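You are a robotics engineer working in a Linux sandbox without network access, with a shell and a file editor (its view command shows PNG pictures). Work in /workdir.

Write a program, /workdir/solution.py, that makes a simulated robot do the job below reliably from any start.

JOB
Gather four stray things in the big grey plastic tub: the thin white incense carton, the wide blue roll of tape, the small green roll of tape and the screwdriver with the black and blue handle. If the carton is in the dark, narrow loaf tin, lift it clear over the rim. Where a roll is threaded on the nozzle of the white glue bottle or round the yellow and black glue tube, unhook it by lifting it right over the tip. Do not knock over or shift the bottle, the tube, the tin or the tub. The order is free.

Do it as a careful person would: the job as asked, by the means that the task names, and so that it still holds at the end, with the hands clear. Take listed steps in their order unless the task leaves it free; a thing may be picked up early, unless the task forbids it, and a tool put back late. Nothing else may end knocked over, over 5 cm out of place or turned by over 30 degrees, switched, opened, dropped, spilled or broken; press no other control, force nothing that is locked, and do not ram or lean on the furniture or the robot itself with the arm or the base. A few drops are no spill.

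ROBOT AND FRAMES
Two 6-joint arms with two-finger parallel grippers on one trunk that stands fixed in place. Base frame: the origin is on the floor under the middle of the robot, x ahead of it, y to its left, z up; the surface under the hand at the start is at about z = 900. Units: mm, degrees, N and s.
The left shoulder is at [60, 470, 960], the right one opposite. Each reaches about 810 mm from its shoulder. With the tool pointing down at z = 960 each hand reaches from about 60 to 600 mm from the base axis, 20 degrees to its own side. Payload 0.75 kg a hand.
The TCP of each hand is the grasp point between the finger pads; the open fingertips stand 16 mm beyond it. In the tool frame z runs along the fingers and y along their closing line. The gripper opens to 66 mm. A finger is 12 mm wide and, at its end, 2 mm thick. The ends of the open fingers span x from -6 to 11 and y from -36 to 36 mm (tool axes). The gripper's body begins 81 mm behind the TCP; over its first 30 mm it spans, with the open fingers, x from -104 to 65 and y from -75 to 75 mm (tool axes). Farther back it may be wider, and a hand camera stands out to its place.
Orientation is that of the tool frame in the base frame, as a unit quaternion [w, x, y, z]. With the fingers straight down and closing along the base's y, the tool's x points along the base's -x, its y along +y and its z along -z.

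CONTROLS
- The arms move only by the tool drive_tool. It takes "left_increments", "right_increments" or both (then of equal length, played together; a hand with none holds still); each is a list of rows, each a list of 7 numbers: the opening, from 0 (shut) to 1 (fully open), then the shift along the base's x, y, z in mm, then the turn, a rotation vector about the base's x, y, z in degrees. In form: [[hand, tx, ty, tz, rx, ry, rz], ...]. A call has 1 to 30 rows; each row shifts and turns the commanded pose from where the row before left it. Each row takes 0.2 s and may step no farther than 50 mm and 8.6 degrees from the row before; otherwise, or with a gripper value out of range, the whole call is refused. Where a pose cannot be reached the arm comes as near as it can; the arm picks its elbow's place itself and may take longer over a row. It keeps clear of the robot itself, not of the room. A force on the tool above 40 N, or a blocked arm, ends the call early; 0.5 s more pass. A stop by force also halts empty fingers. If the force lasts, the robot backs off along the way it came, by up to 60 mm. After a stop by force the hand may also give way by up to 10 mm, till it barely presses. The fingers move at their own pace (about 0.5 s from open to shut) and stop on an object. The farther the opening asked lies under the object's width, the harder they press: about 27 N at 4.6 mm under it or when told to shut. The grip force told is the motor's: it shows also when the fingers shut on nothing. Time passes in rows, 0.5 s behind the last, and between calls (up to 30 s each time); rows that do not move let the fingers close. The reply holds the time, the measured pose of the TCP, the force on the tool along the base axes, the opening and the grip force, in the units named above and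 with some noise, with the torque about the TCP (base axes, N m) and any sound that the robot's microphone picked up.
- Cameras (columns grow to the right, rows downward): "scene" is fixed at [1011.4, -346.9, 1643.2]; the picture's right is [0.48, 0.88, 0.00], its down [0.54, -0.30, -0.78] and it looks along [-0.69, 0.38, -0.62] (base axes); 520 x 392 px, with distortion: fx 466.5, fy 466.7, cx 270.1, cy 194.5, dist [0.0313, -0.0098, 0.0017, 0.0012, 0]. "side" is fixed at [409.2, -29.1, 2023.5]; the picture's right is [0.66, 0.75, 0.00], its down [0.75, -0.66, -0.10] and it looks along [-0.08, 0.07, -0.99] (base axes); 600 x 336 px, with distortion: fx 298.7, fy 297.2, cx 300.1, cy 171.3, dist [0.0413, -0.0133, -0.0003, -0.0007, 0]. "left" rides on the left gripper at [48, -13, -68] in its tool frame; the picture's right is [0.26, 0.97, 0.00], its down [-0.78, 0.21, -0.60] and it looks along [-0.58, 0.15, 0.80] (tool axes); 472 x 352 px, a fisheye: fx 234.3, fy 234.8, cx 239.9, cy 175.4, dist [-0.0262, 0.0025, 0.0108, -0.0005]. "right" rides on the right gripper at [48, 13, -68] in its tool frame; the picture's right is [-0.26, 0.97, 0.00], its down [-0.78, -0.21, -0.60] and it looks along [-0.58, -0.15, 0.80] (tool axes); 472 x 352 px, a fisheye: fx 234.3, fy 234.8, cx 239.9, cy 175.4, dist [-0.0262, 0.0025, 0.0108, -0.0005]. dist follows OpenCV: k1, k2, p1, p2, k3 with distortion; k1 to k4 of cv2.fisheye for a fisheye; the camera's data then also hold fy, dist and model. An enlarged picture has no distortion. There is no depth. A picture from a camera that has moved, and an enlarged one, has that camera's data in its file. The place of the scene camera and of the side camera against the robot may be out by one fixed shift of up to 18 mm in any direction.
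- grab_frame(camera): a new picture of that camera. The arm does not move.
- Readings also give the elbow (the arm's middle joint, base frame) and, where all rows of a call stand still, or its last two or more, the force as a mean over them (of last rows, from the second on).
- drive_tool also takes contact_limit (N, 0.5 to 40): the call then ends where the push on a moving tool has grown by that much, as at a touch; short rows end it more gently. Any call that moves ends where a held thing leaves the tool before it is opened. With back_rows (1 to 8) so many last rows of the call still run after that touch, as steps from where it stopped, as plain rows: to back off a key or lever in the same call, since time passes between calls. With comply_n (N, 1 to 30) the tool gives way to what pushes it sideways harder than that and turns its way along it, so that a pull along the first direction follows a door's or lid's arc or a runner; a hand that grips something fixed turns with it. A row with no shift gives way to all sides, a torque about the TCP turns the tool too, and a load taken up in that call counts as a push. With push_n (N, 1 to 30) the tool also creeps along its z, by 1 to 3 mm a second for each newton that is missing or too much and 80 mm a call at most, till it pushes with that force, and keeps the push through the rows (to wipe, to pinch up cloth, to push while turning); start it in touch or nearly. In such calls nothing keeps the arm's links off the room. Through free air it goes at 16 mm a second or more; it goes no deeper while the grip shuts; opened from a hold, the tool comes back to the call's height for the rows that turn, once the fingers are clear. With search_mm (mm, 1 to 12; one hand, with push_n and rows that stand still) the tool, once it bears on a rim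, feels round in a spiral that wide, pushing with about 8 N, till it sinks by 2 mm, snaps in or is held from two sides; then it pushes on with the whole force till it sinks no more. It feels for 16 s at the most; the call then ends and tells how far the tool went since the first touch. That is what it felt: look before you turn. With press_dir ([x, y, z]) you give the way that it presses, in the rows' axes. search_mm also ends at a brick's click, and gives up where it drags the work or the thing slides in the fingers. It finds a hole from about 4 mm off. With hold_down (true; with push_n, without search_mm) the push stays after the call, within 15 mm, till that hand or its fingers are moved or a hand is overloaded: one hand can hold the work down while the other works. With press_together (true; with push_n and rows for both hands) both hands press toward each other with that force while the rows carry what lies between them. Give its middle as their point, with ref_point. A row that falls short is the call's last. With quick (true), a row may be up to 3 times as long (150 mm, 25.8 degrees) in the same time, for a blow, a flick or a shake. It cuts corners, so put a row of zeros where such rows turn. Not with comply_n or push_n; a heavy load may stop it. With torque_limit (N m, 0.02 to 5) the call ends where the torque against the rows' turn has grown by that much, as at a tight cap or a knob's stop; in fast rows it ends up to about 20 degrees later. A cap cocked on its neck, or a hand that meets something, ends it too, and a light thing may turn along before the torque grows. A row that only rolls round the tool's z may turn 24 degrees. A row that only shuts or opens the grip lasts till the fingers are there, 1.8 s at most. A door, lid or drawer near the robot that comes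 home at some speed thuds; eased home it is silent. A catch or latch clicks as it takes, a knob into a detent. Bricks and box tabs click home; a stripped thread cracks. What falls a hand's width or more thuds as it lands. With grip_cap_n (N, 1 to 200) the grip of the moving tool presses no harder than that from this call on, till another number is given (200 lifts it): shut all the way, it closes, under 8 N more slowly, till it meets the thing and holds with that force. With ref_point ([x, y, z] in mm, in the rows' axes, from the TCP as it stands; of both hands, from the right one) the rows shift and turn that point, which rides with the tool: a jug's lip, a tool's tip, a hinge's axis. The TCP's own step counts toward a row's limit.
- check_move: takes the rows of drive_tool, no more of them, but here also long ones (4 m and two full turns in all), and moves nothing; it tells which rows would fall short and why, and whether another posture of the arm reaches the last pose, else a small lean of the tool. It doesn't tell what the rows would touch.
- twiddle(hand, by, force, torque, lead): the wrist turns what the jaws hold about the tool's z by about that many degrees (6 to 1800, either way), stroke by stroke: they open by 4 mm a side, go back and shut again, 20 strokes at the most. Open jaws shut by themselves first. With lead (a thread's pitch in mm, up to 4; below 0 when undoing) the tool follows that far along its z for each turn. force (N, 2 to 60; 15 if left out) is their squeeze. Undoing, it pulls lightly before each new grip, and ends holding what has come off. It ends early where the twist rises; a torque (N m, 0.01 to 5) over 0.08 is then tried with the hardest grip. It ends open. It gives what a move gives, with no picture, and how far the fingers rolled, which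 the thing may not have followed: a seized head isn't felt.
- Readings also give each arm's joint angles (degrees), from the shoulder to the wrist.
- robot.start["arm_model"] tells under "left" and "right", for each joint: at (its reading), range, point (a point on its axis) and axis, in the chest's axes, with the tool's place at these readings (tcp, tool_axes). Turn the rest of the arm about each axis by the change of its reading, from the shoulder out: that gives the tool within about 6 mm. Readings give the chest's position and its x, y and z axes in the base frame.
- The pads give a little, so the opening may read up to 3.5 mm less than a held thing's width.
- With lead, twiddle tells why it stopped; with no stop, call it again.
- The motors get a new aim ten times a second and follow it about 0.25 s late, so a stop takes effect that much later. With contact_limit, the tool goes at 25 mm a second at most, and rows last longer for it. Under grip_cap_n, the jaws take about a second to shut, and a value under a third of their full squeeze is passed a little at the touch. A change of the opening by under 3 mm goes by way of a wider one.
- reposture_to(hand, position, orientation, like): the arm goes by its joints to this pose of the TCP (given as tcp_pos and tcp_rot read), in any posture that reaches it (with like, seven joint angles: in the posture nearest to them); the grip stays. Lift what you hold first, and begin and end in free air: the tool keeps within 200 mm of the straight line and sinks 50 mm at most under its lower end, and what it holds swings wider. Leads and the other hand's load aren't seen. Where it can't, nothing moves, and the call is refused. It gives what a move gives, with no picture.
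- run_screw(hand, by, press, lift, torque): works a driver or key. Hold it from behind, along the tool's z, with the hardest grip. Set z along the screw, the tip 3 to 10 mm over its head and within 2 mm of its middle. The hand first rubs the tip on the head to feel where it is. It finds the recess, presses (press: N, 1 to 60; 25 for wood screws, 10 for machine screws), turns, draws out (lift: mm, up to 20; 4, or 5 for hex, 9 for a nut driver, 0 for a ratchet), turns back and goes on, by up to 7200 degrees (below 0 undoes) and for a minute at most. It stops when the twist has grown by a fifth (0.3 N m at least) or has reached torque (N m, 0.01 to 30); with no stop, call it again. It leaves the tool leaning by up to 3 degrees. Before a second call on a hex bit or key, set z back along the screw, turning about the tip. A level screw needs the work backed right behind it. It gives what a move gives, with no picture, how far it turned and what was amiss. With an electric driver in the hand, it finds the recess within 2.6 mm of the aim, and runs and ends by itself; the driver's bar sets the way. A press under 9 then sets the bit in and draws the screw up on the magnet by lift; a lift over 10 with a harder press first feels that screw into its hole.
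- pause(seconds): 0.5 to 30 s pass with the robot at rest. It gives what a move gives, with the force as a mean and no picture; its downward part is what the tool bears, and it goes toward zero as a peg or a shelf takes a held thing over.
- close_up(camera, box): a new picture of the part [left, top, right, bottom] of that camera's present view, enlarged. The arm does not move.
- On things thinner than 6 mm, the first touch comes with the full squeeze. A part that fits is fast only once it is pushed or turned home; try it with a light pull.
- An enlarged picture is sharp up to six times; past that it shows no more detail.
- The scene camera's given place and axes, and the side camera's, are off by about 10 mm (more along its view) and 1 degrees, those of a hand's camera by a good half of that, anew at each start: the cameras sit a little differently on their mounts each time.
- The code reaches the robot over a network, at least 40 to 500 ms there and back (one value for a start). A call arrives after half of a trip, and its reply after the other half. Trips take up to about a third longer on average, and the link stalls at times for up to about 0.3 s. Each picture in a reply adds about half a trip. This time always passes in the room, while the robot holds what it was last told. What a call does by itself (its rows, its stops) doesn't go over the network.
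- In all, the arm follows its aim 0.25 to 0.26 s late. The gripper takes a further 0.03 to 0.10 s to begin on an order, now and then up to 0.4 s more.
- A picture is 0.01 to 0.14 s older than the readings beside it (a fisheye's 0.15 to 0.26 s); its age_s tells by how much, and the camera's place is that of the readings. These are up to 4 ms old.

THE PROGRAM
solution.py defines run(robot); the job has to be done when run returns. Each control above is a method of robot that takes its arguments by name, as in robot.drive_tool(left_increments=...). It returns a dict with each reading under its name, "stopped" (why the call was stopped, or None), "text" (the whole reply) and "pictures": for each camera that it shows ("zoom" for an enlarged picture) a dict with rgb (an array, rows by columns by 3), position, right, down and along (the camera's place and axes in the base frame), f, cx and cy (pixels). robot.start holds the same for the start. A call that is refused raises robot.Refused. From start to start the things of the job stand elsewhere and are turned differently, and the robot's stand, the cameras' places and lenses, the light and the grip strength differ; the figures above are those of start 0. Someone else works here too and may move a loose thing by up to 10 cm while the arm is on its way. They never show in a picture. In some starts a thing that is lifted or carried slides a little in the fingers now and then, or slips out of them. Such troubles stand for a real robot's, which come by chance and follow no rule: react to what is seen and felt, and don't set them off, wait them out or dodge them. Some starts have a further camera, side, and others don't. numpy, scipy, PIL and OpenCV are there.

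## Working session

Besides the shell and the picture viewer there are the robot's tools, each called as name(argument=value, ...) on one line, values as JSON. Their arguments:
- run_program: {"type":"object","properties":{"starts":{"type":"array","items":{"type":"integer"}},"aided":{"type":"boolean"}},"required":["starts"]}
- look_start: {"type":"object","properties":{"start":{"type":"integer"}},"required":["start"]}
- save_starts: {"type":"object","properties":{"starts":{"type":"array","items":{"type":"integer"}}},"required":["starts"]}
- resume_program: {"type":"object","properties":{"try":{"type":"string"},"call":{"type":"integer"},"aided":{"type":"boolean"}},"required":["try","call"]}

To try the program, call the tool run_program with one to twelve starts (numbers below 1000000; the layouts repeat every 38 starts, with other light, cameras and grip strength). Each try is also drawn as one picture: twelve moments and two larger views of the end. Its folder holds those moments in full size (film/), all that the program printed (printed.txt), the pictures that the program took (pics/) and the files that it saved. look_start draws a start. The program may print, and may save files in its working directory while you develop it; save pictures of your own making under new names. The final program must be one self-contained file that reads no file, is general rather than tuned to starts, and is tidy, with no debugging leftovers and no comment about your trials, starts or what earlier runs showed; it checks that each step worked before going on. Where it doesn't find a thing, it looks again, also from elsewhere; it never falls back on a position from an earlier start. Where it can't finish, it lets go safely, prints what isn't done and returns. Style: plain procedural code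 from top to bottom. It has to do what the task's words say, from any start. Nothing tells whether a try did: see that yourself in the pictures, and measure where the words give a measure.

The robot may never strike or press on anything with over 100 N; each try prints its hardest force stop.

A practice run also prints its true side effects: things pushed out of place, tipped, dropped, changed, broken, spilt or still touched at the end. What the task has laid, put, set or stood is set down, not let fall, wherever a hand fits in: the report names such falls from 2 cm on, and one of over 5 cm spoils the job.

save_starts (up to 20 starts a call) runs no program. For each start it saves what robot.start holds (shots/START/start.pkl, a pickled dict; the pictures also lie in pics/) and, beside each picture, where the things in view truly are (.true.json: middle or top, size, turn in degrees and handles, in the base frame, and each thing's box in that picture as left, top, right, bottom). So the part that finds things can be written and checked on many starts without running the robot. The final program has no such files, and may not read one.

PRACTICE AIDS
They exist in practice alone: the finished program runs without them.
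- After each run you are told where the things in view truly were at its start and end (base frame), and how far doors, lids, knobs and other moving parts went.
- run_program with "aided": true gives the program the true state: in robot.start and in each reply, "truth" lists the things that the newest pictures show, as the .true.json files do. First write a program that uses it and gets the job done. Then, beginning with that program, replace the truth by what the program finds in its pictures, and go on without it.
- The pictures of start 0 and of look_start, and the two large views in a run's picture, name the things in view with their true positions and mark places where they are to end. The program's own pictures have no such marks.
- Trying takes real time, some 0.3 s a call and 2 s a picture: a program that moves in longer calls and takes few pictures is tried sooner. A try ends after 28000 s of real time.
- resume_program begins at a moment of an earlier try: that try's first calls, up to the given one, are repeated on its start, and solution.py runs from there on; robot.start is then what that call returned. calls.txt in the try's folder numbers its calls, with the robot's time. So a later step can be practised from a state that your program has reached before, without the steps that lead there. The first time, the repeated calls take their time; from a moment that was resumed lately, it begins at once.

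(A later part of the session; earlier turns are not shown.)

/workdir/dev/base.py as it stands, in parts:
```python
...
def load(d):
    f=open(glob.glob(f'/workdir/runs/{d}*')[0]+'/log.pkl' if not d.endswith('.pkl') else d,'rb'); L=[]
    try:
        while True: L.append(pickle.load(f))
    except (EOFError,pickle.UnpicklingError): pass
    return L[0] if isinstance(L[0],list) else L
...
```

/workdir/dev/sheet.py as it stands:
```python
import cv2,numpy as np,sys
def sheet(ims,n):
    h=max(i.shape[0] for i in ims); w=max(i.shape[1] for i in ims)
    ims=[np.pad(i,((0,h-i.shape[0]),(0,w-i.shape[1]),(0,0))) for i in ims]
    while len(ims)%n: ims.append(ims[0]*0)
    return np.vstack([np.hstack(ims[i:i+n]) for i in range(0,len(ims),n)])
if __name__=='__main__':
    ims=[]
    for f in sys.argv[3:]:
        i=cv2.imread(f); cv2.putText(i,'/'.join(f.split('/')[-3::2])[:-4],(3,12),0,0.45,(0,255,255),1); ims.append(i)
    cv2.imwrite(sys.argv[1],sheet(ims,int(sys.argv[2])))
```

run_program(starts=[31,32,33,35,36,38,39,40], aided=true)

```text
start 31: the program ran to its end; ended at 352 s after 204 calls; force stops 0; side effects: none; picture: runs/016_start31/film.png
truly, at the start (base frame, mm): incense box middle [399.0, 245.0, 911.0], turned -90.0 degrees; scrap tub middle [430.0, 0.0, 945.0], turned -90.0 degrees; insulating tape middle [509.0, -288.0, 1030.0], turned 107.0 degrees; masking tape middle [390.0, -257.0, 912.0], turned -90.0 degrees; bit screwdriver middle [622.0, 453.0, 914.0], turned 108.0 degrees; contact glue tube middle [380.0, -240.0, 975.0], turned -90.0 degrees; glue bottle middle [509.0, -288.0, 987.0], turned 107.0 degrees; loaf tin middle [415.0, 245.0, 935.0], turned 0.0 degrees; support batten middle [605.0, -580.0, 922.0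], turned -90.0 degrees; flat bit middle [597.0, -353.0, 903.0], turned -50.0 degrees
truly, at the end (base frame, mm): incense box middle [416.0, 7.0, 911.0], turned -91.0 degrees; scrap tub middle [430.0, 0.0, 945.0], turned -90.0 degrees; insulating tape middle [367.0, -62.0, 913.0], turned -63.0 degrees; masking tape middle [482.0, -72.0, 916.0], turned 175.0 degrees; bit screwdriver middle [452.0, 74.0, 919.0], turned 101.0 degrees; contact glue tube middle [380.0, -240.0, 975.0], turned -90.0 degrees; glue bottle middle [509.0, -288.0, 987.0], turned 107.0 degrees; loaf tin middle [415.0, 245.0, 935.0], turned 0.0 degrees; support batten middle [605.0, -580.0, 922.0], turned -90.0 degrees; flat bit middle [597.0, -353.0, 903.0], turned -50.0 degrees
truly, parts that move: direction switch slides from -4 (shut) to 4 (open) mm: -0 at the start, -0 to -0 on the way, -0 at the end; driver trigger slides from 0 (shut) to 8 (open) mm: -0 at the start, -0 to -0 on the way, -0 at the end; driver chuck turns from 0 (shut) to 360 (open) degrees: -0 at the start, -0 to -0 on the way, -0 at the end; meter dial turns from 0 (shut) to 165 (open) degrees: 0 at the start, 0 to 0 on the way, 0 at the end; top tool drawer slides from 0 (shut) to 420 (open) mm: 0 at the start, 0 to 0 on the way, 0 at the end; second tool drawer slides from 0 (shut) to 420 (open) mm: 0 at the start, 0 to 0 on the way, 0 at the end
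blue roll: set down in the tub
screwdriver: set down in the tub
carton: set down in the tub
green roll: set down in the tub
All four things are in the tub.

start 32: the program ran to its end; ended at 372 s after 212 calls; force stops 0; side effects: none; picture: runs/016_start32/film.png
truly, at the start (base frame, mm): incense box middle [410.0, 242.0, 911.0], turned -94.0 degrees; scrap tub middle [430.0, 0.0, 945.0], turned -90.0 degrees; insulating tape middle [497.0, -345.0, 1030.0], turned -29.0 degrees; masking tape middle [390.0, -257.0, 912.0], turned -90.0 degrees; bit screwdriver middle [622.0, 453.0, 914.0], turned 108.0 degrees; contact glue tube middle [380.0, -240.0, 975.0], turned -90.0 degrees; glue bottle middle [497.0, -345.0, 987.0], turned -29.0 degrees; loaf tin middle [426.0, 241.0, 935.0], turned -5.0 degrees; support batten middle [605.0, -580.0, 922.0], turned -90.0 degrees; flat bit middle [597.0, -353.0, 903.0], turned -50.0 degrees
truly, at the end (base frame, mm): incense box middle [459.0, 41.0, 911.0], turned -138.0 degrees; scrap tub middle [430.0, 0.0, 945.0], turned -90.0 degrees; insulating tape middle [499.0, 79.0, 913.0], turned -19.0 degrees; masking tape middle [443.0, -63.0, 916.0], turned 135.0 degrees; bit screwdriver middle [366.0, -3.0, 918.0], turned -8.0 degrees; contact glue tube middle [380.0, -240.0, 975.0], turned -90.0 degrees; glue bottle middle [497.0, -345.0, 987.0], turned -29.0 degrees; loaf tin middle [426.0, 241.0, 935.0], turned -4.0 degrees; support batten middle [605.0, -580.0, 922.0], turned -90.0 degrees; flat bit middle [597.0, -353.0, 903.0], turned -50.0 degrees
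truly, parts that move: direction switch slides from -4 (shut) to 4 (open) mm: -0 at the start, -0 to -0 on the way, -0 at the end; driver trigger slides from 0 (shut) to 8 (open) mm: -0 at the start, -0 to -0 on the way, -0 at the end; driver chuck turns from 0 (shut) to 360 (open) degrees: -0 at the start, -0 to -0 on the way, -0 at the end; meter dial turns from 0 (shut) to 165 (open) degrees: 0 at the start, 0 to 0 on the way, 0 at the end; top tool drawer slides from 0 (shut) to 420 (open) mm: 0 at the start, 0 to 0 on the way, 0 at the end; battery release button turns from 0 (shut) to 14 (open) degrees: -0 at the start, -0 to -0 on the way, -0 at the end
blue roll: set down in the tub
screwdriver: set down in the tub
carton: set down in the tub
green roll: set down in the tub
All four things are in the tub.

start 33: the program ran to its end; ended at 485 s after 271 calls; force stops 0; side effects: none; picture: runs/016_start33/film.png
truly, at the start (base frame, mm): incense box middle [399.0, 195.0, 911.0], turned -90.0 degrees; scrap tub middle [430.0, -50.0, 945.0], turned -90.0 degrees; insulating tape middle [499.0, -314.0, 1030.0], turned 138.0 degrees; masking tape middle [390.0, -307.0, 912.0], turned -90.0 degrees; bit screwdriver middle [622.0, 403.0, 914.0], turned 108.0 degrees; contact glue tube middle [380.0, -290.0, 975.0], turned -90.0 degrees; glue bottle middle [499.0, -314.0, 987.0], turned 138.0 degrees; loaf tin middle [415.0, 195.0, 935.0], turned 0.0 degrees; 13 amp fuse middle [577.0, -162.0, 903.0], turned -10.0 degrees
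truly, at the end (base frame, mm): incense box middle [414.0, 46.0, 911.0], turned 101.0 degrees; scrap tub middle [430.0, -50.0, 945.0], turned -90.0 degrees; insulating tape middle [378.0, -23.0, 913.0], turned -96.0 degrees; masking tape middle [430.0, -115.0, 916.0], turned 109.0 degrees; bit screwdriver middle [486.0, -50.0, 919.0], turned 29.0 degrees; contact glue tube middle [380.0, -290.0, 975.0], turned -90.0 degrees; glue bottle middle [499.0, -314.0, 987.0], turned 138.0 degrees; loaf tin middle [415.0, 195.0, 935.0], turned 0.0 degrees; flat bit middle [597.0, -403.0, 903.0], turned -50.0 degrees; support batten middle [605.0, -630.0, 922.0], turned -90.0 degrees
truly, parts that move: driver trigger slides from 0 (shut) to 8 (open) mm: -0 at the start, -0 to -0 on the way, -0 at the end; direction switch slides from -4 (shut) to 4 (open) mm: -0 at the start, -0 to -0 on the way, -0 at the end; driver chuck turns from 0 (shut) to 360 (open) degrees: -0 at the start, -0 to -0 on the way, -0 at the end; meter dial turns from 0 (shut) to 165 (open) degrees: 0 at the start, 0 to 0 on the way, 0 at the end; top tool drawer slides from 0 (shut) to 420 (open) mm: 0 at the start, 0 to 0 on the way, 0 at the end; battery release button turns from 0 (shut) to 14 (open) degrees: -0 at the start, -0 to -0 on the way, -0 at the end
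blue roll: set down in the tub
screwdriver: set down in the tub
carton: it is not where it was
carton: set down in the tub
green roll: set down in the tub
All four things are in the tub.

start 35: the program ran to its end; ended at 764 s after 354 calls; force stops 0; side effects: none; picture: runs/016_start35/film.png
truly, at the start (base frame, mm): incense box middle [363.0, 193.0, 911.0], turned -95.0 degrees; scrap tub middle [380.0, -50.0, 945.0], turned -90.0 degrees; insulating tape middle [457.0, -360.0, 1030.0], turned -92.0 degrees; masking tape middle [340.0, -307.0, 912.0], turned -90.0 degrees; bit screwdriver middle [572.0, 403.0, 914.0], turned 108.0 degrees; contact glue tube middle [330.0, -290.0, 975.0], turned -90.0 degrees; glue bottle middle [457.0, -360.0, 987.0], turned -92.0 degrees; loaf tin middle [379.0, 192.0, 935.0], turned -5.0 degrees; support batten middle [555.0, -630.0, 922.0], turned -90.0 degrees; small heating element middle [655.0, 565.0, 934.0], turned 80.0 degrees
truly, at the end (base frame, mm): incense box middle [361.0, 3.0, 911.0], turned 138.0 degrees; scrap tub middle [380.0, -51.0, 945.0], turned -90.0 degrees; insulating tape middle [324.0, 32.0, 913.0], turned 22.0 degrees; masking tape middle [376.0, -124.0, 916.0], turned -20.0 degrees; bit screwdriver middle [452.0, -55.0, 919.0], turned 17.0 degrees; contact glue tube middle [335.0, -288.0, 975.0], turned -78.0 degrees; glue bottle middle [457.0, -360.0, 987.0], turned -92.0 degrees; loaf tin middle [379.0, 192.0, 935.0], turned -5.0 degrees; support batten middle [555.0, -630.0, 922.0], turned -90.0 degrees; small heating element middle [655.0, 565.0, 934.0], turned 80.0 degrees
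truly, parts that move: driver trigger slides from 0 (shut) to 8 (open) mm: -0 at the start, -0 to -0 on the way, -0 at the end; driver chuck turns from 0 (shut) to 360 (open) degrees: -0 at the start, -0 to -0 on the way, -0 at the end; direction switch slides from -4 (shut) to 4 (open) mm: -0 at the start, -0 to -0 on the way, -0 at the end; meter dial turns from 0 (shut) to 165 (open) degrees: 0 at the start, 0 to 0 on the way, 0 at the end; top tool drawer slides from 0 (shut) to 420 (open) mm: 0 at the start, 0 to 0 on the way, 0 at the end
blue roll: it is not where it was
blue roll: it slipped out of the fingers
screwdriver: set down in the tub
carton: set down in the tub
green roll: set down in the tub
All four things are in the tub.

start 36: the program ran to its end; ended at 526 s after 273 calls; force stops 0; side effects: none; picture: runs/016_start36/film.png
truly, at the start (base frame, mm): incense box middle [349.0, 145.0, 911.0], turned -90.0 degrees; scrap tub middle [380.0, -100.0, 945.0], turned -90.0 degrees; insulating tape middle [471.0, -373.0, 1030.0], turned -79.0 degrees; masking tape middle [340.0, -357.0, 912.0], turned -90.0 degrees; bit screwdriver middle [572.0, 353.0, 914.0], turned 108.0 degrees; contact glue tube middle [330.0, -340.0, 975.0], turned -90.0 degrees; glue bottle middle [471.0, -373.0, 987.0], turned -80.0 degrees; loaf tin middle [365.0, 145.0, 935.0], turned 0.0 degrees; 13 amp fuse middle [527.0, -212.0, 903.0], turned -10.0 degrees; small heating element middle [655.0, 515.0, 934.0], turned 80.0 degrees
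truly, at the end (base frame, mm): incense box middle [324.0, -78.0, 911.0], turned 150.0 degrees; scrap tub middle [380.0, -100.0, 945.0], turned -90.0 degrees; insulating tape middle [442.0, -13.0, 913.0], turned -87.0 degrees; masking tape middle [363.0, -169.0, 916.0], turned 27.0 degrees; bit screwdriver middle [435.0, -115.0, 918.0], turned 29.0 degrees; contact glue tube middle [330.0, -340.0, 975.0], turned -90.0 degrees; glue bottle middle [471.0, -371.0, 987.0], turned -79.0 degrees; loaf tin middle [365.0, 145.0, 935.0], turned 0.0 degrees; flat bit middle [547.0, -453.0, 903.0], turned -50.0 degrees; support batten middle [555.0, -680.0, 922.0], turned -90.0 degrees; small heating element middle [655.0, 515.0, 934.0], turned 80.0 degrees; 13 amp fuse middle [527.0, -212.0, 903.0], turned -10.0 degrees
truly, parts that move: direction switch slides from -4 (shut) to 4 (open) mm: -0 at the start, -0 to -0 on the way, -0 at the end; driver trigger slides from 0 (shut) to 8 (open) mm: -0 at the start, -0 to -0 on the way, -0 at the end; driver chuck turns from 0 (shut) to 360 (open) degrees: -0 at the start, -0 to -0 on the way, -0 at the end; meter dial turns from 0 (shut) to 165 (open) degrees: 0 at the start, 0 to 0 on the way, 0 at the end; top tool drawer slides from 0 (shut) to 420 (open) mm: 0 at the start, 0 to 0 on the way, 0 at the end; battery release button turns from 0 (shut) to 14 (open) degrees: -0 at the start, -0 to -0 on the way, -0 at the end
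blue roll: set down in the tub
screwdriver: set down in the tub
carton: set down in the tub
green roll: it slipped out of the fingers
green roll: set down in the tub
All four things are in the tub.

start 38: the program ran to its end; ended at 360 s after 209 calls; force stops 0; side effects: none; picture: runs/016_start38/film.png
truly, at the start (base frame, mm): incense box middle [349.0, 139.0, 911.0], turned -87.0 degrees; scrap tub middle [380.0, -100.0, 945.0], turned -90.0 degrees; insulating tape middle [454.0, -334.0, 1030.0], turned -115.0 degrees; masking tape middle [340.0, -357.0, 912.0], turned -90.0 degrees; bit screwdriver middle [572.0, 353.0, 914.0], turned 108.0 degrees; contact glue tube middle [330.0, -340.0, 975.0], turned -90.0 degrees; glue bottle middle [454.0, -334.0, 987.0], turned -115.0 degrees; loaf tin middle [365.0, 140.0, 935.0], turned 3.0 degrees; 13 amp fuse middle [527.0, -212.0, 903.0], turned -10.0 degrees; small heating element middle [655.0, 515.0, 934.0], turned 80.0 degrees
truly, at the end (base frame, mm): incense box middle [335.0, -68.0, 911.0], turned -30.0 degrees; scrap tub middle [380.0, -100.0, 945.0], turned -90.0 degrees; insulating tape middle [446.0, -23.0, 913.0], turned -93.0 degrees; masking tape middle [366.0, -171.0, 916.0], turned 23.0 degrees; bit screwdriver middle [435.0, -117.0, 918.0], turned 30.0 degrees; contact glue tube middle [330.0, -340.0, 975.0], turned -90.0 degrees; glue bottle middle [454.0, -334.0, 987.0], turned -115.0 degrees; loaf tin middle [365.0, 140.0, 935.0], turned 3.0 degrees; flat bit middle [547.0, -453.0, 903.0], turned -50.0 degrees; support batten middle [555.0, -680.0, 922.0], turned -90.0 degrees; small heating element middle [655.0, 515.0, 934.0], turned 80.0 degrees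; 13 amp fuse middle [527.0, -212.0, 903.0], turned -10.0 degrees
truly, parts that move: direction switch slides from -4 (shut) to 4 (open) mm: -0 at the start, -0 to -0 on the way, -0 at the end; driver trigger slides from 0 (shut) to 8 (open) mm: -0 at the start, -0 to -0 on the way, -0 at the end; driver chuck turns from 0 (shut) to 360 (open) degrees: -0 at the start, -0 to -0 on the way, -0 at the end; meter dial turns from 0 (shut) to 165 (open) degrees: 0 at the start, 0 to 0 on the way, 0 at the end; top tool drawer slides from 0 (shut) to 420 (open) mm: 0 at the start, 0 to 0 on the way, 0 at the end
blue roll: set down in the tub
screwdriver: set down in the tub
carton: set down in the tub
green roll: set down in the tub
All four things are in the tub.

start 39: the program ran to its end; ended at 367 s after 206 calls; force stops 0; side effects: none; picture: runs/016_start39/film.png
truly, at the start (base frame, mm): incense box middle [349.0, 195.0, 911.0], turned -90.0 degrees; scrap tub middle [380.0, -50.0, 945.0], turned -90.0 degrees; insulating tape middle [457.0, -336.0, 1030.0], turned 106.0 degrees; masking tape middle [340.0, -307.0, 912.0], turned -90.0 degrees; bit screwdriver middle [572.0, 403.0, 914.0], turned 108.0 degrees; contact glue tube middle [330.0, -290.0, 975.0], turned -90.0 degrees; glue bottle middle [457.0, -336.0, 987.0], turned 105.0 degrees; loaf tin middle [365.0, 195.0, 935.0], turned 0.0 degrees; red lead plug middle [623.0, 158.0, 943.0], turned -90.0 degrees; black lead plug middle [623.0, 182.0, 943.0], turned -90.0 degrees
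truly, at the end (base frame, mm): incense box middle [364.0, 9.0, 911.0], turned -54.0 degrees; scrap tub middle [379.0, -51.0, 945.0], turned -90.0 degrees; insulating tape middle [320.0, 47.0, 913.0], turned -146.0 degrees; masking tape middle [346.0, -114.0, 916.0], turned 17.0 degrees; bit screwdriver middle [438.0, -65.0, 918.0], turned 17.0 degrees; contact glue tube middle [330.0, -290.0, 975.0], turned -90.0 degrees; glue bottle middle [457.0, -336.0, 987.0], turned 105.0 degrees; loaf tin middle [365.0, 195.0, 935.0], turned 0.0 degrees; support batten middle [555.0, -630.0, 922.0], turned -90.0 degrees; small heating element middle [655.0, 565.0, 934.0], turned 80.0 degrees; impact driver middle [740.0, 384.0, 1039.0], turned -67.0 degrees
truly, parts that move: driver trigger slides from 0 (shut) to 8 (open) mm: -0 at the start, -0 to -0 on the way, -0 at the end; driver chuck turns from 0 (shut) to 360 (open) degrees: -0 at the start, -0 to -0 on the way, -0 at the end; direction switch slides from -4 (shut) to 4 (open) mm: -0 at the start, -0 to -0 on the way, -0 at the end; meter dial turns from 0 (shut) to 165 (open) degrees: 0 at the start, 0 to 0 on the way, 0 at the end; top tool drawer slides from 0 (shut) to 420 (open) mm: 0 at the start, 0 to 0 on the way, 0 at the end
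blue roll: set down in the tub
screwdriver: set down in the tub
carton: set down in the tub
green roll: set down in the tub
All four things are in the tub.

start 40: the program ran to its end; ended at 397 s after 215 calls; force stops 0; side effects: none; picture: runs/016_start40/film.png
truly, at the start (base frame, mm): incense box middle [377.0, 260.0, 911.0], turned 95.0 degrees; scrap tub middle [380.0, 0.0, 945.0], turned -90.0 degrees; insulating tape middle [455.0, -236.0, 1030.0], turned 122.0 degrees; masking tape middle [340.0, -257.0, 912.0], turned -90.0 degrees; bit screwdriver middle [572.0, 453.0, 914.0], turned 108.0 degrees; contact glue tube middle [330.0, -240.0, 975.0], turned -90.0 degrees; glue bottle middle [455.0, -236.0, 987.0], turned 121.0 degrees; loaf tin middle [361.0, 259.0, 935.0], turned -175.0 degrees; support batten middle [555.0, -580.0, 922.0], turned -90.0 degrees
truly, at the end (base frame, mm): incense box middle [379.0, 55.0, 911.0], turned -114.0 degrees; scrap tub middle [380.0, 0.0, 945.0], turned -90.0 degrees; insulating tape middle [451.0, 88.0, 913.0], turned 135.0 degrees; masking tape middle [425.0, -71.0, 916.0], turned 138.0 degrees; bit screwdriver middle [314.0, -46.0, 918.0], turned -18.0 degrees; contact glue tube middle [330.0, -240.0, 975.0], turned -90.0 degrees; glue bottle middle [455.0, -236.0, 987.0], turned 121.0 degrees; loaf tin middle [361.0, 259.0, 935.0], turned -175.0 degrees; support batten middle [555.0, -580.0, 922.0], turned -90.0 degrees; impact driver middle [740.0, 434.0, 1039.0], turned -67.0 degrees
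truly, parts that move: driver trigger slides from 0 (shut) to 8 (open) mm: -0 at the start, -0 to -0 on the way, -0 at the end; driver chuck turns from 0 (shut) to 360 (open) degrees: -0 at the start, -0 to -0 on the way, -0 at the end; direction switch slides from -4 (shut) to 4 (open) mm: -0 at the start, -0 to -0 on the way, -0 at the end; meter dial turns from 0 (shut) to 165 (open) degrees: 0 at the start, 0 to 0 on the way, 0 at the end; spare battery release button turns from 0 (shut) to 14 (open) degrees: -0 at the start, -0 to -0 on the way, -0 at the end; top tool drawer slides from 0 (shut) to 420 (open) mm: 0 at the start, 0 to 0 on the way, 0 at the end
blue roll: set down in the tub
screwdriver: set down in the tub
carton: set down in the tub
green roll: set down in the tub
All four things are in the tub.
```

```bash
cd /workdir && cp solution.py dev/sol_016.py; cat dev/n.sh; head -60 runs/016_start35/notes.txt; cat dev/moves.py
```

```text
#!/bin/bash
# n.sh run start [pattern]
grep -vE "travel (left|right) [0-9]$" runs/$1_start$2/notes.txt | sed -E 's/np\.float64\(([-0-9.]*)\)/\1/g; s/np\.//g; s/([0-9]\.[0-9]{2})[0-9]+/\1/g; s/  +/ /g' | grep -E "${3:-.}" | cut -c1-170
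 52  79.2 found {'tub': '0.73', 'tin': '0.58', 'bottle': '0.29', 'tube': '0.67', 'blue roll': '0.80', 'screwdriver': '0.99', 'carton': '0.97', 'green roll': '0.76'} set() [array([ 342.8, -305.6,  914.7]), array([540.3, 390.6, 916.9]), array([366.7, 192.9, 912.4]), array([ 458.9, -358. , 1031.9])]
 52  79.2 found {'tub': '0.74', 'tin': '0.59', 'bottle': '0.31', 'tube': '0.69', 'blue roll': '0.83', 'screwdriver': '1.00', 'carton': '1.00', 'green roll': '0.82'} set() [array([ 342.8, -305.6,  913.2]), array([540.3, 390.6, 915.5]), array([366.7, 192.9, 910.9]), array([ 458.9, -357.9, 1030.5])]
 52  79.2 plan blue roll ('right', 40, 7, -0.0, 1.0, False) [ 347.5 -122.   916.5] 13.5
 53 110.5 travel right 8 -1
 55 114.3 look blue roll [-0.7  0.5  0. ] score 0.60
 57 117.7 look blue roll [5.  6.7 0.9] score 0.01
 59 122.5 travel right 8 0
 60 126.4 RESULT blue roll it is not where it was
111 205.8 found {'tub': '0.71', 'tin': '0.58', 'bottle': '0.36', 'tube': '0.68', 'blue roll': '0.87', 'screwdriver': '1.00', 'carton': '0.99', 'green roll': '0.78'} set() [array([ 342.5, -274.9,  913.6]), array([540.2, 390.6, 915.4]), array([366.6, 192.8, 910.9]), array([ 459.1, -358. , 1030.2])]
111 205.8 plan blue roll ('right', 0, 21, 0.0, 1.0, False) [ 338.5 -113.   916.5] 17.1
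112 237.1 travel right 2 -4
114 241.5 look blue roll [-0.7 -0.2  0.3] score 0.71
116 244.9 look blue roll [-0.6  0.3 -0.4] score 0.65
118 250.2 at grasp [-0.   0.5  1.6]
120 251.8 in hand blue roll [-0.6  0.8 -5.9] [-6.7 -2.2 -0.3] score 0.67 15.4
123 264.2 in hand blue roll [-0.9  0.7  0.7] [-6.4 -2.4 -0.3] score 0.93 15.4
123 264.2 travel right 6 -3
125 269.0 in hand blue roll [-0.3  0.5  4.5] [-6.1 -2.  -0.3] score 0.91 15.4
126 271.6   lowered [-0.1  1.  -3.3]
127 273.3   lowered [-0.7  0.4 -1. ]
128 275.2   lowered [0.2 0.7 4.4]
129 277.2   lowered [ 0.7 -0.4  1.5]
130 279.6   lowered [-1.2  0.4  1. ]
131 281.9   lowered [-0.1  0.6 11.8]
131 281.9 at place [-0.1  0.6  9.8]
132 285.5 travel right 2 -3
167 354.1 found {'tub': '0.49', 'tin': '0.52', 'bottle': '0.09', 'tube': '0.68', 'blue roll': '0.65', 'screwdriver': '0.98', 'carton': '1.00', 'green roll': '0.78'} {'green roll'} [array([540.4, 390.7, 915.3]), array([366.8, 193. , 911. ])]
167 354.1 replan blue roll [ 376.  -114.5  916.5] 21.3
167 354.1 travel right 2 -3
169 382.4 STOPPED stopped in row 12 (right hand): the held thing left the tool; the commanded
170 383.9 travel right 0 -33
171 389.9 RESULT blue roll it slipped out of the fingers
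222 470.1 found {'tub': '0.67', 'tin': '0.58', 'bottle': '0.36', 'tube': '0.70', 'blue roll': '0.84', 'screwdriver': '1.00', 'carton': '0.99', 'green roll': '0.78'} set() [array([ 379.4, -123.5,  919.1]), array([540.1, 390.5, 915.5]), array([366.5, 192.8, 910.9]), array([ 459.1, -357.9, 1030.2])]
222 470.1 plan screwdriver ('left', 20, 7, 0.0, 0.0, False) [437.5 -24.5 919.5] 12.7
223 493.4 travel left 0 -33
225 496.2 look screwdriver [ 1.3  0.9 -0.9] score 0.95
227 499.7 look screwdriver [-0.1  0.1  0.1] score 0.95
232 509.5 at grasp [-0.1 -0.5 -0. ]
234 511.4 in hand screwdriver [-0.   0.4 -1.4] [ 0.3  1.5 -0.3] score 0.90 30.7
237 520.4 in hand screwdriver [-0.3  0.7 -2. ] [-0.2  0.7 -0.5] score 0.82 30.9
237 520.4 travel left 2 -14
239 527.4 in hand screwdriver [ 1.3  0.7 -0.4] [1.1 6.5 0.9] score 0.91 30.6
240 529.8   lowered [-0.2  0.8 -4.6]
241 531.7   lowered [-1.8  0.5 -3.1]
242 533.5   lowered [0.4 1.  0.1]
243 535.2   lowered [0.7 0.6 0.1]
244 537.6   lowered [-0.3 -0.5 -1.7]
245 539.9   lowered [1.4 0.2 5. ]
245 539.9 at place [1.4 0.2 3. ]
248 545.0 look screwdriver [8.5 4.6 0.6] score 0.89
249 548.0 travel left 0 -20
250 552.8 RESULT screwdriver None
250 552.8 plan carton ('left', 5, 0, 0.0, 0.0, False) [365.5   2.5 911. ] 12.8
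251 560.8 travel left 0 -33
253 564.8 look carton [ 0.6 -0.1  0.6] score 0.86
255 568.0 look carton [-0.6 -0.   0.5] score 0.88
258 574.9 at grasp [-0.8 -1.2  0.8]
260 576.5 in hand carton [0.8 0.2 3.7] [ 0.2 -3.5 -0.3] score 0.88 24.5
263 585.3 in hand carton [-1.4  0.3  0.6] [ 0.1 -1.2  0.1] score 0.72 24.5
263 585.3 travel left 2 -3
exec(open('/workdir/dev/base.py').read())
SH={'scrap tub':'tub','loaf tin':'tin','incense box':'carton','glue bottle':'bottle','insulating tape':'green','contact glue tube':'tube','masking tape':'blue','bit screwdriver':'screw'}
run=sys.argv[1]; only=sys.argv[2].split(',')
for s in sys.argv[3:]:
    L=load(f'{run}_start{s}/'[:-1]+'/log.pkl' if 0 else f'/workdir/runs/{run}_start{s}/log.pkl'); last={}; out=[]
    for i,(n,kw,r) in enumerate(L):
        if isinstance(r,str): continue
        for t in r.get('truth') or []:
            k=SH.get(t['name'])
            if k in only:
                v=np.array([*t['centre'],t['yaw'],t['tilt']])
                if k in last and np.abs(v-last[k][1]).max()>0.9: out.append('%s %d-%d %s'%(k,last[k][0],i,np.round(v-last[k][1]).astype(int).tolist() if k in('tub','tin','tube','bottle') else v.astype(int).tolist()))
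                last[k]=(i,v)
    print(s,'; '.join(out))
```

View /workdir/runs/016_start35/film.png

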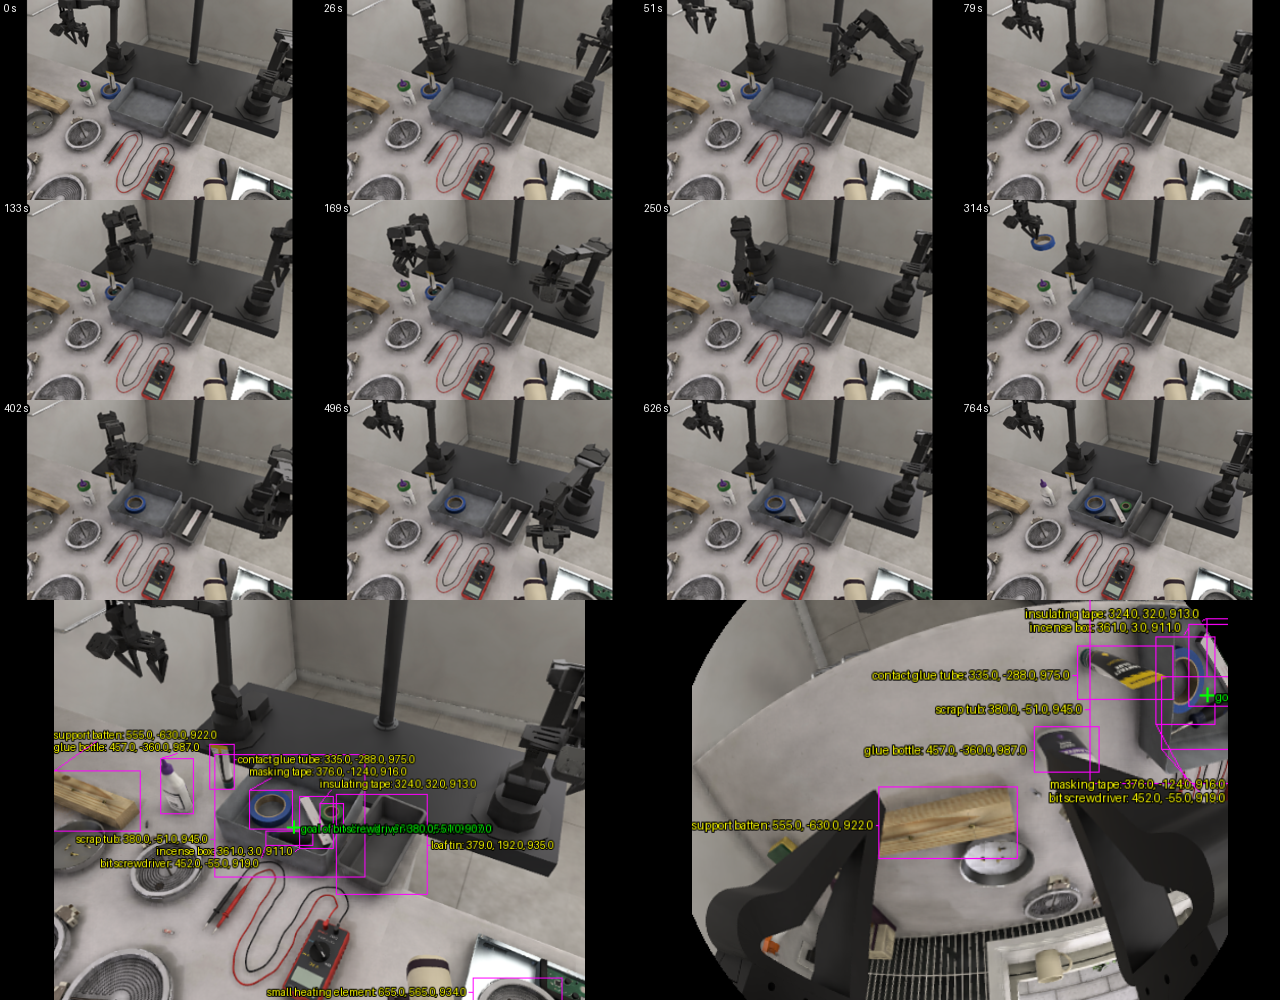

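```bash
cd /workdir && python dev/moves.py 016 tub,tin,tube,bottle 31 32 33 35 36 38 39 40; python dev/moves.py 016 blue 35; python dev/moves.py 016 green 36; python - <<'E'
exec(open('/workdir/dev/base.py').read())
L=load('/workdir/runs/016_start35/log.pkl')
for i in list(range(118,133))+[167,168,169,170]:
    n,kw,r=L[i]
    print(i,n,r.get('time'),r.get('right_tcp_pos'),r.get('right_gripper_width'),r.get('right_grip_force'),r.get('right_force'),r.get('stopped'), r.get('sound'))
print(L[169][2]['text'][:1500])
E
```

```text
31 bottle 134-135 [0, -1, 1, 0, 0]; bottle 136-137 [0, 1, -1, 0, 0]
32 tin 117-118 [0, 0, 0, 1, 0]
33 bottle 202-203 [0, 0, 1, 0, 0]; bottle 204-205 [0, 0, -1, 0, 0]
35 tube 117-118 [5, 2, 0, 12, 0]; tub 167-168 [0, -1, 0, 0, 0]; bottle 286-287 [0, 0, 1, 0, 0]; bottle 288-289 [0, 0, -1, 0, 0]
36 bottle 141-142 [0, 0, 1, 0, 0]; bottle 143-144 [3, 2, 0, 1, 2]; bottle 144-145 [-3, -1, -1, 0, -2]; bottle 205-206 [0, 1, 1, 0, 0]; bottle 207-208 [0, 0, -1, 0, 0]
38 bottle 141-142 [0, 0, 1, 0, 0]; bottle 143-144 [0, 0, -1, 0, 0]
39 tub 100-101 [-1, -1, 0, 0, 0]; bottle 138-139 [0, 1, 1, 0, 0]; bottle 140-141 [0, -1, -1, 0, 0]
40 
35 blue 54-55 [340, -277, 912, -90, 0]; blue 117-118 [341, -277, 931, -89, 21]; blue 119-120 [325, -288, 1034, -90, 21]; blue 120-121 [331, -287, 1099, -90, 21]; blue 122-123 [337, -113, 1021, -90, 5]; blue 124-125 [337, -112, 1005, -90, 5]; blue 125-126 [336, -113, 988, -90, 5]; blue 126-127 [337, -113, 973, -90, 5]; blue 127-128 [337, -114, 951, -90, 6]; blue 128-129 [336, -114, 931, -90, 6]; blue 129-130 [336, -113, 922, -90, 6]; blue 130-131 [336, -113, 1018, -90, 5]; blue 131-132 [316, -426, 1182, 165, 1]; blue 132-133 [316, -426, 1182, 164, 1]; blue 133-134 [315, -427, 1181, 164, 1]; blue 135-136 [314, -427, 1181, 164, 1];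 blue 137-138 [314, -427, 1182, 164, 1]; blue 141-142 [313, -427, 1182, 164, 1]; blue 149-150 [312, -427, 1183, 164, 1]; blue 161-162 [311, -427, 1183, 164, 1]; blue 165-166 [311, -427, 1184, 164, 1]; blue 166-167 [380, -231, 1090, -67, 10]; blue 167-168 [376, -124, 916, -20, 0]
36 green 141-142 [472, -372, 1031, -79, 0]; green 143-144 [477, -370, 1031, -110, 6]; green 144-145 [472, -371, 1030, -110, 4]; green 205-206 [473, -371, 1031, -110, 4]; green 207-208 [470, -375, 1111, -111, 4]; green 208-209 [470, -375, 1112, -111, 4]; green 209-210 [441, -11, 1021, -86, 4]; green 211-212 [441, -11, 1014, -87, 4]; green 212-213 [441, -11, 991, -86, 4]; green 213-214 [441, -11, 974, -86, 4]; green 214-215 [442, -13, 954, -86, 4]; green 215-216 [442, -12, 933, -86, 4]; green 216-217 [442, -13, 915, -87, 3]; green 217-218 [442, -13, 913, -87, 0]
118 drive_tool 251.8 [386.9, -263.2, 923.3] 15.4 28.4 [-1.9, -1.4, 7.3] None None
119 grab_frame None None None None None None None
120 drive_tool 259.7 [372.7, -273.3, 1032.1] 15.4 28.0 [0.0, 0.5, -9.9] None None
121 drive_tool 264.2 [378.5, -272.1, 1096.8] 15.4 28.1 [-17.0, -9.2, -11.5] None None
122 grab_frame None None None None None None None
123 drive_tool 269.0 [384.1, -98.1, 1037.3] 15.4 27.5 [-16.7, -20.2, -9.9] None None
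124 grab_frame None None None None None None None
125 drive_tool 271.6 [383.9, -97.0, 1020.8] 15.4 27.9 [20.9, 23.0, 7.3] None None
126 drive_tool 273.3 [383.4, -97.9, 1003.3] 15.4 28.1 [20.1, 22.9, 5.8] None None
127 drive_tool 275.2 [384.5, -97.9, 988.5] 15.4 28.0 [3.1, 3.7, 5.2] None None
128 drive_tool 277.2 [384.6, -99.2, 965.7] 15.4 27.9 [5.0, 4.6, 6.6] None None
129 drive_tool 279.6 [383.2, -98.9, 945.4] 15.4 28.6 [2.4, 1.9, 4.6] None None
130 drive_tool 281.9 [384.0, -98.7, 936.5] 15.4 27.7 [8.8, 10.9, 22.3] None None
131 drive_tool 285.5 [383.2, -97.8, 1033.5] 15.4 27.7 [-19.4, -21.9, -11.4] None None
132 drive_tool 291.7 [319.5, -473.1, 1202.8] 15.4 27.5 [14.7, 1.5, 10.5] None None
167 drive_tool 379.0 [412.3, -201.4, 1123.0] 15.4 28.4 [-16.3, -13.6, -12.7] None None
168 drive_tool 382.4 [376.7, -75.7, 1048.8] 0.0 21.7 [-1.2, 0.1, -3.7] stopped in row 12 (right hand): the held thing left the tool; the commanded pose is now the measured one None
169 drive_tool 383.9 [377.1, -76.0, 1048.9] 39.0 0.0 [4.5, 4.7, 0.9] None None
170 drive_tool 389.9 [319.9, -476.3, 1217.3] 65.9 0.1 [14.9, 1.1, 12.6] None None
time: 383.9
left_tcp_pos: [310.9, 474.2, 1203.6]
left_tcp_rot: [-0.005, -0.023, 1.0, 0.011]
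left_force: [-0.3, -0.7, 0.0]
left_mean force: [0.39, -1.14, 0.51]
left_moment: [0.07, 0.02, 0.07]
left_gripper_width: 65.9
left_grip_force: 0.1
left_joint angles: [0.1, -13.8, 0.0, 76.4, -1.5, 117.9, 1.9]
left_elbow: [46.1, 469.9, 1266.1]
right_tcp_pos: [377.1, -76.0, 1048.9]
right_tcp_rot: [0.018, 0.999, -0.011, 0.05]
right_force: [4.5, 4.7, 0.9]
right_mean force: [2.49, 3.93, 0.02]
right_moment: [-0.04, -0.12, -0.03]
right_gripper_width: 39.0
right_grip_force: 0.0
right_joint angles: [53.5, 31.0, 0.0, 47.2, -6.1, 99.9, -126.5]
right_elbow: [182.0, -305.1, 1186.0]
right joints allow a turn about the tool's z of: [300.0, -40.0]
chest position: [-0.0, -0.0, 960.1]
chest axes: [[1.0, 0.0, 0.0], [0.0, 1.0, 0.0], [0.0, 0.0, 1.0]]
```

```bash
cd /workdir && dev/n.sh 016 36 | grep -A14 "plan green" | head -50; python - <<'E'
exec(open('/workdir/dev/base.py').read())
L=load('/workdir/runs/016_start36/log.pkl')
for i in list(range(138,147)):
    n,kw,r=L[i]
    t={x['name']:x for x in r.get('truth') or []}
    print(i,n,r.get('time'),r.get('right_tcp_pos'),r.get('right_gripper_width'),r.get('right_grip_force'),r.get('right_force'),r.get('stopped'), [(np.round(t[k]['centre'],1).tolist(),round(t[k]['yaw']),round(t[k]['tilt'],1)) for k in ('insulating tape','glue bottle') if k in t])
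E
for s in 31 32 33 35 36 38 39 40; do echo $s; dev/n.sh 016 $s "at grasp|at place|plan "| awk '{$1="";$2=""; printf "%s |", $0} END {print ""}'; done
```

```text
132 292.4 plan green roll ('right', 30, 0, 0.0, 0.0, False) [437.2 -11.7 913.5] 12.6
133 296.2 travel right 0 -33
135 298.8 look green roll [ 1.2 0.4 -1. ] score 0.73
137 301.9 look green roll [ 0.7 -0.3 0.2] score 0.67
142 310.9 at grasp [1.4 1.1 1.1]
144 312.3 in hand green roll [ 3.6 0.2 -0.1] [ 0.5 -0.1 -0.2] score 0.66 60.1
145 316.9 STOPPED stopped in row 17 (right hand): the held thing left the tool; the commanded
147 320.8 travel right 0 -14
148 323.4 RESULT green roll it slipped out of the fingers
199 392.8 found {'tub': '0.75', 'tin': '0.70', 'bottle': '0.38', 'tube': '0.56', 'blue roll': '0.87', 'screwdriver': '0.93', 'carton': '0.99', 'green roll': '0.83'} set()
199 392.8 plan green roll ('right', 35, 0, 0.0, 0.0, False) [446.2 -11.8 913.5] 13.5
200 408.3 travel right 0 -33
202 410.9 look green roll [ 2.6 1.1 -1. ] score 0.60
204 414.1 look green roll [ 0.6 -0.2 0.7] score 0.57
206 418.8 at grasp [-0.9 0.5 -1.9]
208 420.7 in hand green roll [ 0.8 0.2 -2.9] [-0.7 3.6 0.4] score 0.62 59.2
210 426.9 in hand green roll [ 1.5 -0. -2.4] [-0.7 3.9 0.3] score 0.98 59.2
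210 426.9 travel right 2 -2
212 432.5 in hand green roll [ 0.9 -0.2 -3.2] [-0.5 3.6 0.3] score 0.98 59.2
213 434.6 lowered [0.6 0.2 0.2]
214 436.7 lowered [-0.7 0.8 -2.8]
215 438.3 lowered [0.2 0.6 0.1]
216 439.9 lowered [ 0.5 -0.4 0.1]
217 442.1 lowered [ 0.6 -0.2 -1.1]
218 444.4 lowered [ 0.1 -0.6 2.2]
138 drive_tool 305.9 [452.4, -376.2, 1043.0] 66.0 0.0 [-14.2, -3.4, -8.2] None [([471.0, -373.0, 1030.0], -79, 0), ([471.0, -373.0, 987.0], -80, 0)]
139 drive_tool 307.3 [451.0, -374.6, 1041.2] 66.0 0.1 [0.5, -0.7, 4.6] None [([471.0, -373.0, 1030.0], -79, 0), ([471.0, -373.0, 987.0], -80, 0)]
140 drive_tool 308.7 [451.4, -376.1, 1042.6] 66.0 0.0 [13.2, 1.9, 3.2] None [([471.0, -373.0, 1030.0], -79, 0), ([471.0, -373.0, 987.0], -80, 0)]
141 drive_tool 310.9 [475.4, -370.4, 1043.4] 66.0 0.1 [-14.0, -3.6, -6.2] None [([471.0, -373.0, 1030.0], -79, 0), ([471.0, -373.0, 987.0], -80, 0)]
142 drive_tool 312.3 [476.4, -370.6, 1044.3] 60.1 33.1 [-10.6, -1.5, -0.1] None [([472.0, -372.0, 1031.0], -79, 0), ([471.0, -373.0, 988.0], -80, 0)]
143 grab_frame None None None None None None [([472.0, -372.0, 1031.0], -79, 0), ([471.0, -373.0, 988.0], -80, 0)]
144 drive_tool 316.9 [472.3, -369.6, 1098.0] 0.0 25.8 [7.6, 1.0, 7.4] stopped in row 17 (right hand): the held thing left the tool; the commanded pose is now the measured one [([477.0, -370.0, 1031.0], -110, 6), ([474.0, -371.0, 988.0], -79, 2)]
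145 drive_tool 319.0 [472.3, -369.6, 1097.7] 66.0 0.1 [-1.0, -1.0, -0.2] None [([472.0, -371.0, 1030.0], -110, 4), ([471.0, -372.0, 987.0], -79, 0)]
146 drive_tool 320.8 [472.3, -372.6, 1124.9] 66.0 0.1 [-13.2, -2.8, -11.4] None [([472.0, -371.0, 1030.0], -110, 4), ([471.0, -372.0, 987.0], -79, 0)]
31
  plan blue roll ('right', 40, 7, -0.0, 1.0, False) [487. -69.5 916.5] 8.3 |  at grasp [ 0.4 -0.9 0.3] |  replan blue roll [487. -69.5 916.5] 8.3 |  at place [-1.9 1.6 0.6] |  plan screwdriver ('left', 10, 7, 0.0, 0.0, False) [415. 74.5 919.5] 15.2 |  at grasp [ 0.1 -0.4 -0.6] |  at place [-0.7 0.6 -3.4] |  plan carton ('left', 15, 0, 0.0, 0.0, False) [415. 11.5 911. ] 10.7 |  at grasp [ 0.4 -0.4 0.7] |  at place [ 0.1 0.4 -0.5] |  plan green roll ('right', 15, 0, 0.0, 0.0, False) [370. -60.5 913.5] 13.4 |  at grasp [ 0.6 -0.6 -0.2] |  at place [-0.4 -0.2 -0.9] |
32
  plan blue roll ('right', 40, -14, -0.0, -2.0, False) [442. -63.5 916.5] 16.0 |  at grasp [ 0. 1.5 -0.6] |  at place [-0.8 0.1 4.7] |  plan screwdriver ('left', 5, -7, 0.0, 0.0, False) [379. 35.5 919.5] 10.5 |  at grasp [-0.3 -1.5 1.4] |  at place [ 2.6 -0.6 6.5] |  plan carton ('left', 10, 0, 0.0, 0.0, False) [460. 44.5 911. ] 15.3 |  at grasp [ 1.1 0.8 -0.4] |  at place [ 0.8 -2. 3.2] |  plan green roll ('right', 45, 0, 0.0, 0.0, False) [505. 80.5 913.5] 10.1 |  at grasp [1.1 0.1 0.4] |  at place [ 0.2 -0.1 0.3] |
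33
  plan blue roll ('right', 40, -14, -0.0, -2.0, False) [ 421. -114.5 916.5] 22.6 |  at grasp [0.8 0.2 0.2] |  replan blue roll [ 430. -114.5 916.5] 22.6 |  at place [-0.9 0.4 0. ] |  plan screwdriver ('left', 25, 7, 0.0, 0.0, False) [466. -15.5 919.5] 10.1 |  at grasp [ 0.6 -0.4 0.3] |  at place [ 2.3 -1.1 3. ] |  plan carton ('left', 15, 0, 0.0, 0.0, False) [385. -15.5 911. ] 11.3 |  plan carton ('left', -5, -14, -1.0, -0.0, False) [412. 49. 911.] 11.4 |  at grasp [ 1. -0.5 -0.4] |  at place [ 0.9 -0.6 -1.2] |  plan green roll ('right', 10, 0, 0.0, 0.0, False) [376. -23. 913.5] 15.1 |  at grasp [-1.2 -1. 0.2] |  at place [ 1.1 -0.4 0.8] |
35
  plan blue roll ('right', 40, 7, -0.0, 1.0, False) [ 347.5 -122. 916.5] 13.5 |  plan blue roll ('right', 0, 21, 0.0, 1.0, False) [ 338.5 -113. 916.5] 17.1 |  at grasp [-0. 0.5 1.6] |  at place [-0.1 0.6 9.8] |  replan blue roll [ 376. -114.5 916.5] 21.3 |  plan screwdriver ('left', 20, 7, 0.0, 0.0, False) [437.5 -24.5 919.5] 12.7 |  at grasp [-0.1 -0.5 -0. ] |  at place [1.4 0.2 3. ] |  plan carton ('left', 5, 0, 0.0, 0.0, False) [365.5 2.5 911. ] 12.8 |  at grasp [-0.8 -1.2 0.8] |  at place [-0.2 0.7 1.3] |  plan green roll ('right', 40, 0, 0.0, 0.0, False) [320.5 38.5 913.5] 14.2 |  at grasp [ 0.8 0.2 -1.2] |  at place [ 2.7 -1. -1.6] |
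36
  plan blue roll ('right', 40, 7, -0.0, 1.0, False) [ 363.1 -172.8 916.5] 13.5 |  at grasp [ 1.4 0.2 -0.1] |  at place [-0. 0.4 1.3] |  plan screwdriver ('left', 30, 0, 0.0, 0.0, False) [418.2 -83.5 919.5] 13.4 |  at grasp [ 0.4 -0.9 1.1] |  at place [ 0.2 0.8 -0.1] |  plan carton ('left', 15, 0, 0.0, 0.0, False) [328.4 -73.3 911. ] 8.4 |  at grasp [ 0. -0.3 0.2] |  at place [ 0. -1.5 1.9] |  plan green roll ('right', 30, 0, 0.0, 0.0, False) [437.2 -11.7 913.5] 12.6 |  at grasp [1.4 1.1 1.1] |  plan green roll ('right', 35, 0, 0.0, 0.0, False) [446.2 -11.8 913.5] 13.5 |  at grasp [-0.9 0.5 -1.9] |  at place [ 0.1 -0.6 0.2] |
38
  plan blue roll ('right', 40, 7, -0.0, 1.0, False) [ 361. -173. 916.5] 13.5 |  at grasp [ 1.2 -0.2 -0.6] |  at place [-0.1 0.3 0.3] |  plan screwdriver ('left', 30, 0, 0.0, 0.0, False) [415. -83. 919.5] 14.2 |  at grasp [ 0.6 -0.3 1. ] |  at place [ 0.6 -2.2 3. ] |  plan carton ('left', 15, 0, 0.0, 0.0, False) [334. -65. 911.] 9.8 |  at grasp [ 0.9 0. -0.1] |  at place [ 0.2 -0.3 3. ] |  plan green roll ('right', 30, 0, 0.0, 0.0, False) [442. -20. 913.5] 12.4 |  at grasp [-0.4 2.3 0.1] |  at place [ 2.9 -1.6 -0.4] |
39
  plan blue roll ('right', 40, 7, -0.0, 1.0, False) [ 343. -113. 916.5] 13.0 |  at grasp [ 0.2 -0.3 -0.1] |  at place [ 0.8 -0.4 0.6] |  plan screwdriver ('left', 20, 7, 0.0, 0.0, False) [433. -23. 919.5] 12.7 |  at grasp [ 0.3 0.3 -0.1] |  at place [ 0.7 1.1 -1.7] |  plan carton ('left', 10, 0, 0.0, 0.0, False) [361. 13. 911.] 12.7 |  at grasp [-0.1 -0.1 0.8] |  at place [-0.2 -1.6 3.3] |  plan green roll ('right', 35, 0, 0.0, 0.0, False) [316. 49. 913.5] 10.5 |  at grasp [ 0. -0.3 -0.1] |  at place [-1.3 0.4 -1.9] |
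40
  plan blue roll ('right', 40, 7, -0.0, 1.0, False) [424. -74. 916.5] 11.9 |  at grasp [-0.1 0.2 -1.5] |  at place [-0.8 0.7 -1.6] |  plan screwdriver ('left', 10, -7, 0.0, 0.0, False) [325. -11. 919.5] 13.4 |  at grasp [ 0.8 -0.6 0.8] |  at place [ 0.8 -0.1 0.6] |  plan carton ('left', 10, 0, 0.0, 0.0, False) [379. 52. 911.] 16.2 |  at grasp [-0. 0.3 1. ] |  at place [1.2 1.1 0.8] |  plan green roll ('right', 40, 0, 0.0, 0.0, False) [451. 88. 913.5] 11.9 |  at grasp [-0.1 1.1 -0.4] |  at place [ 0.8 0. -1.4] |
```

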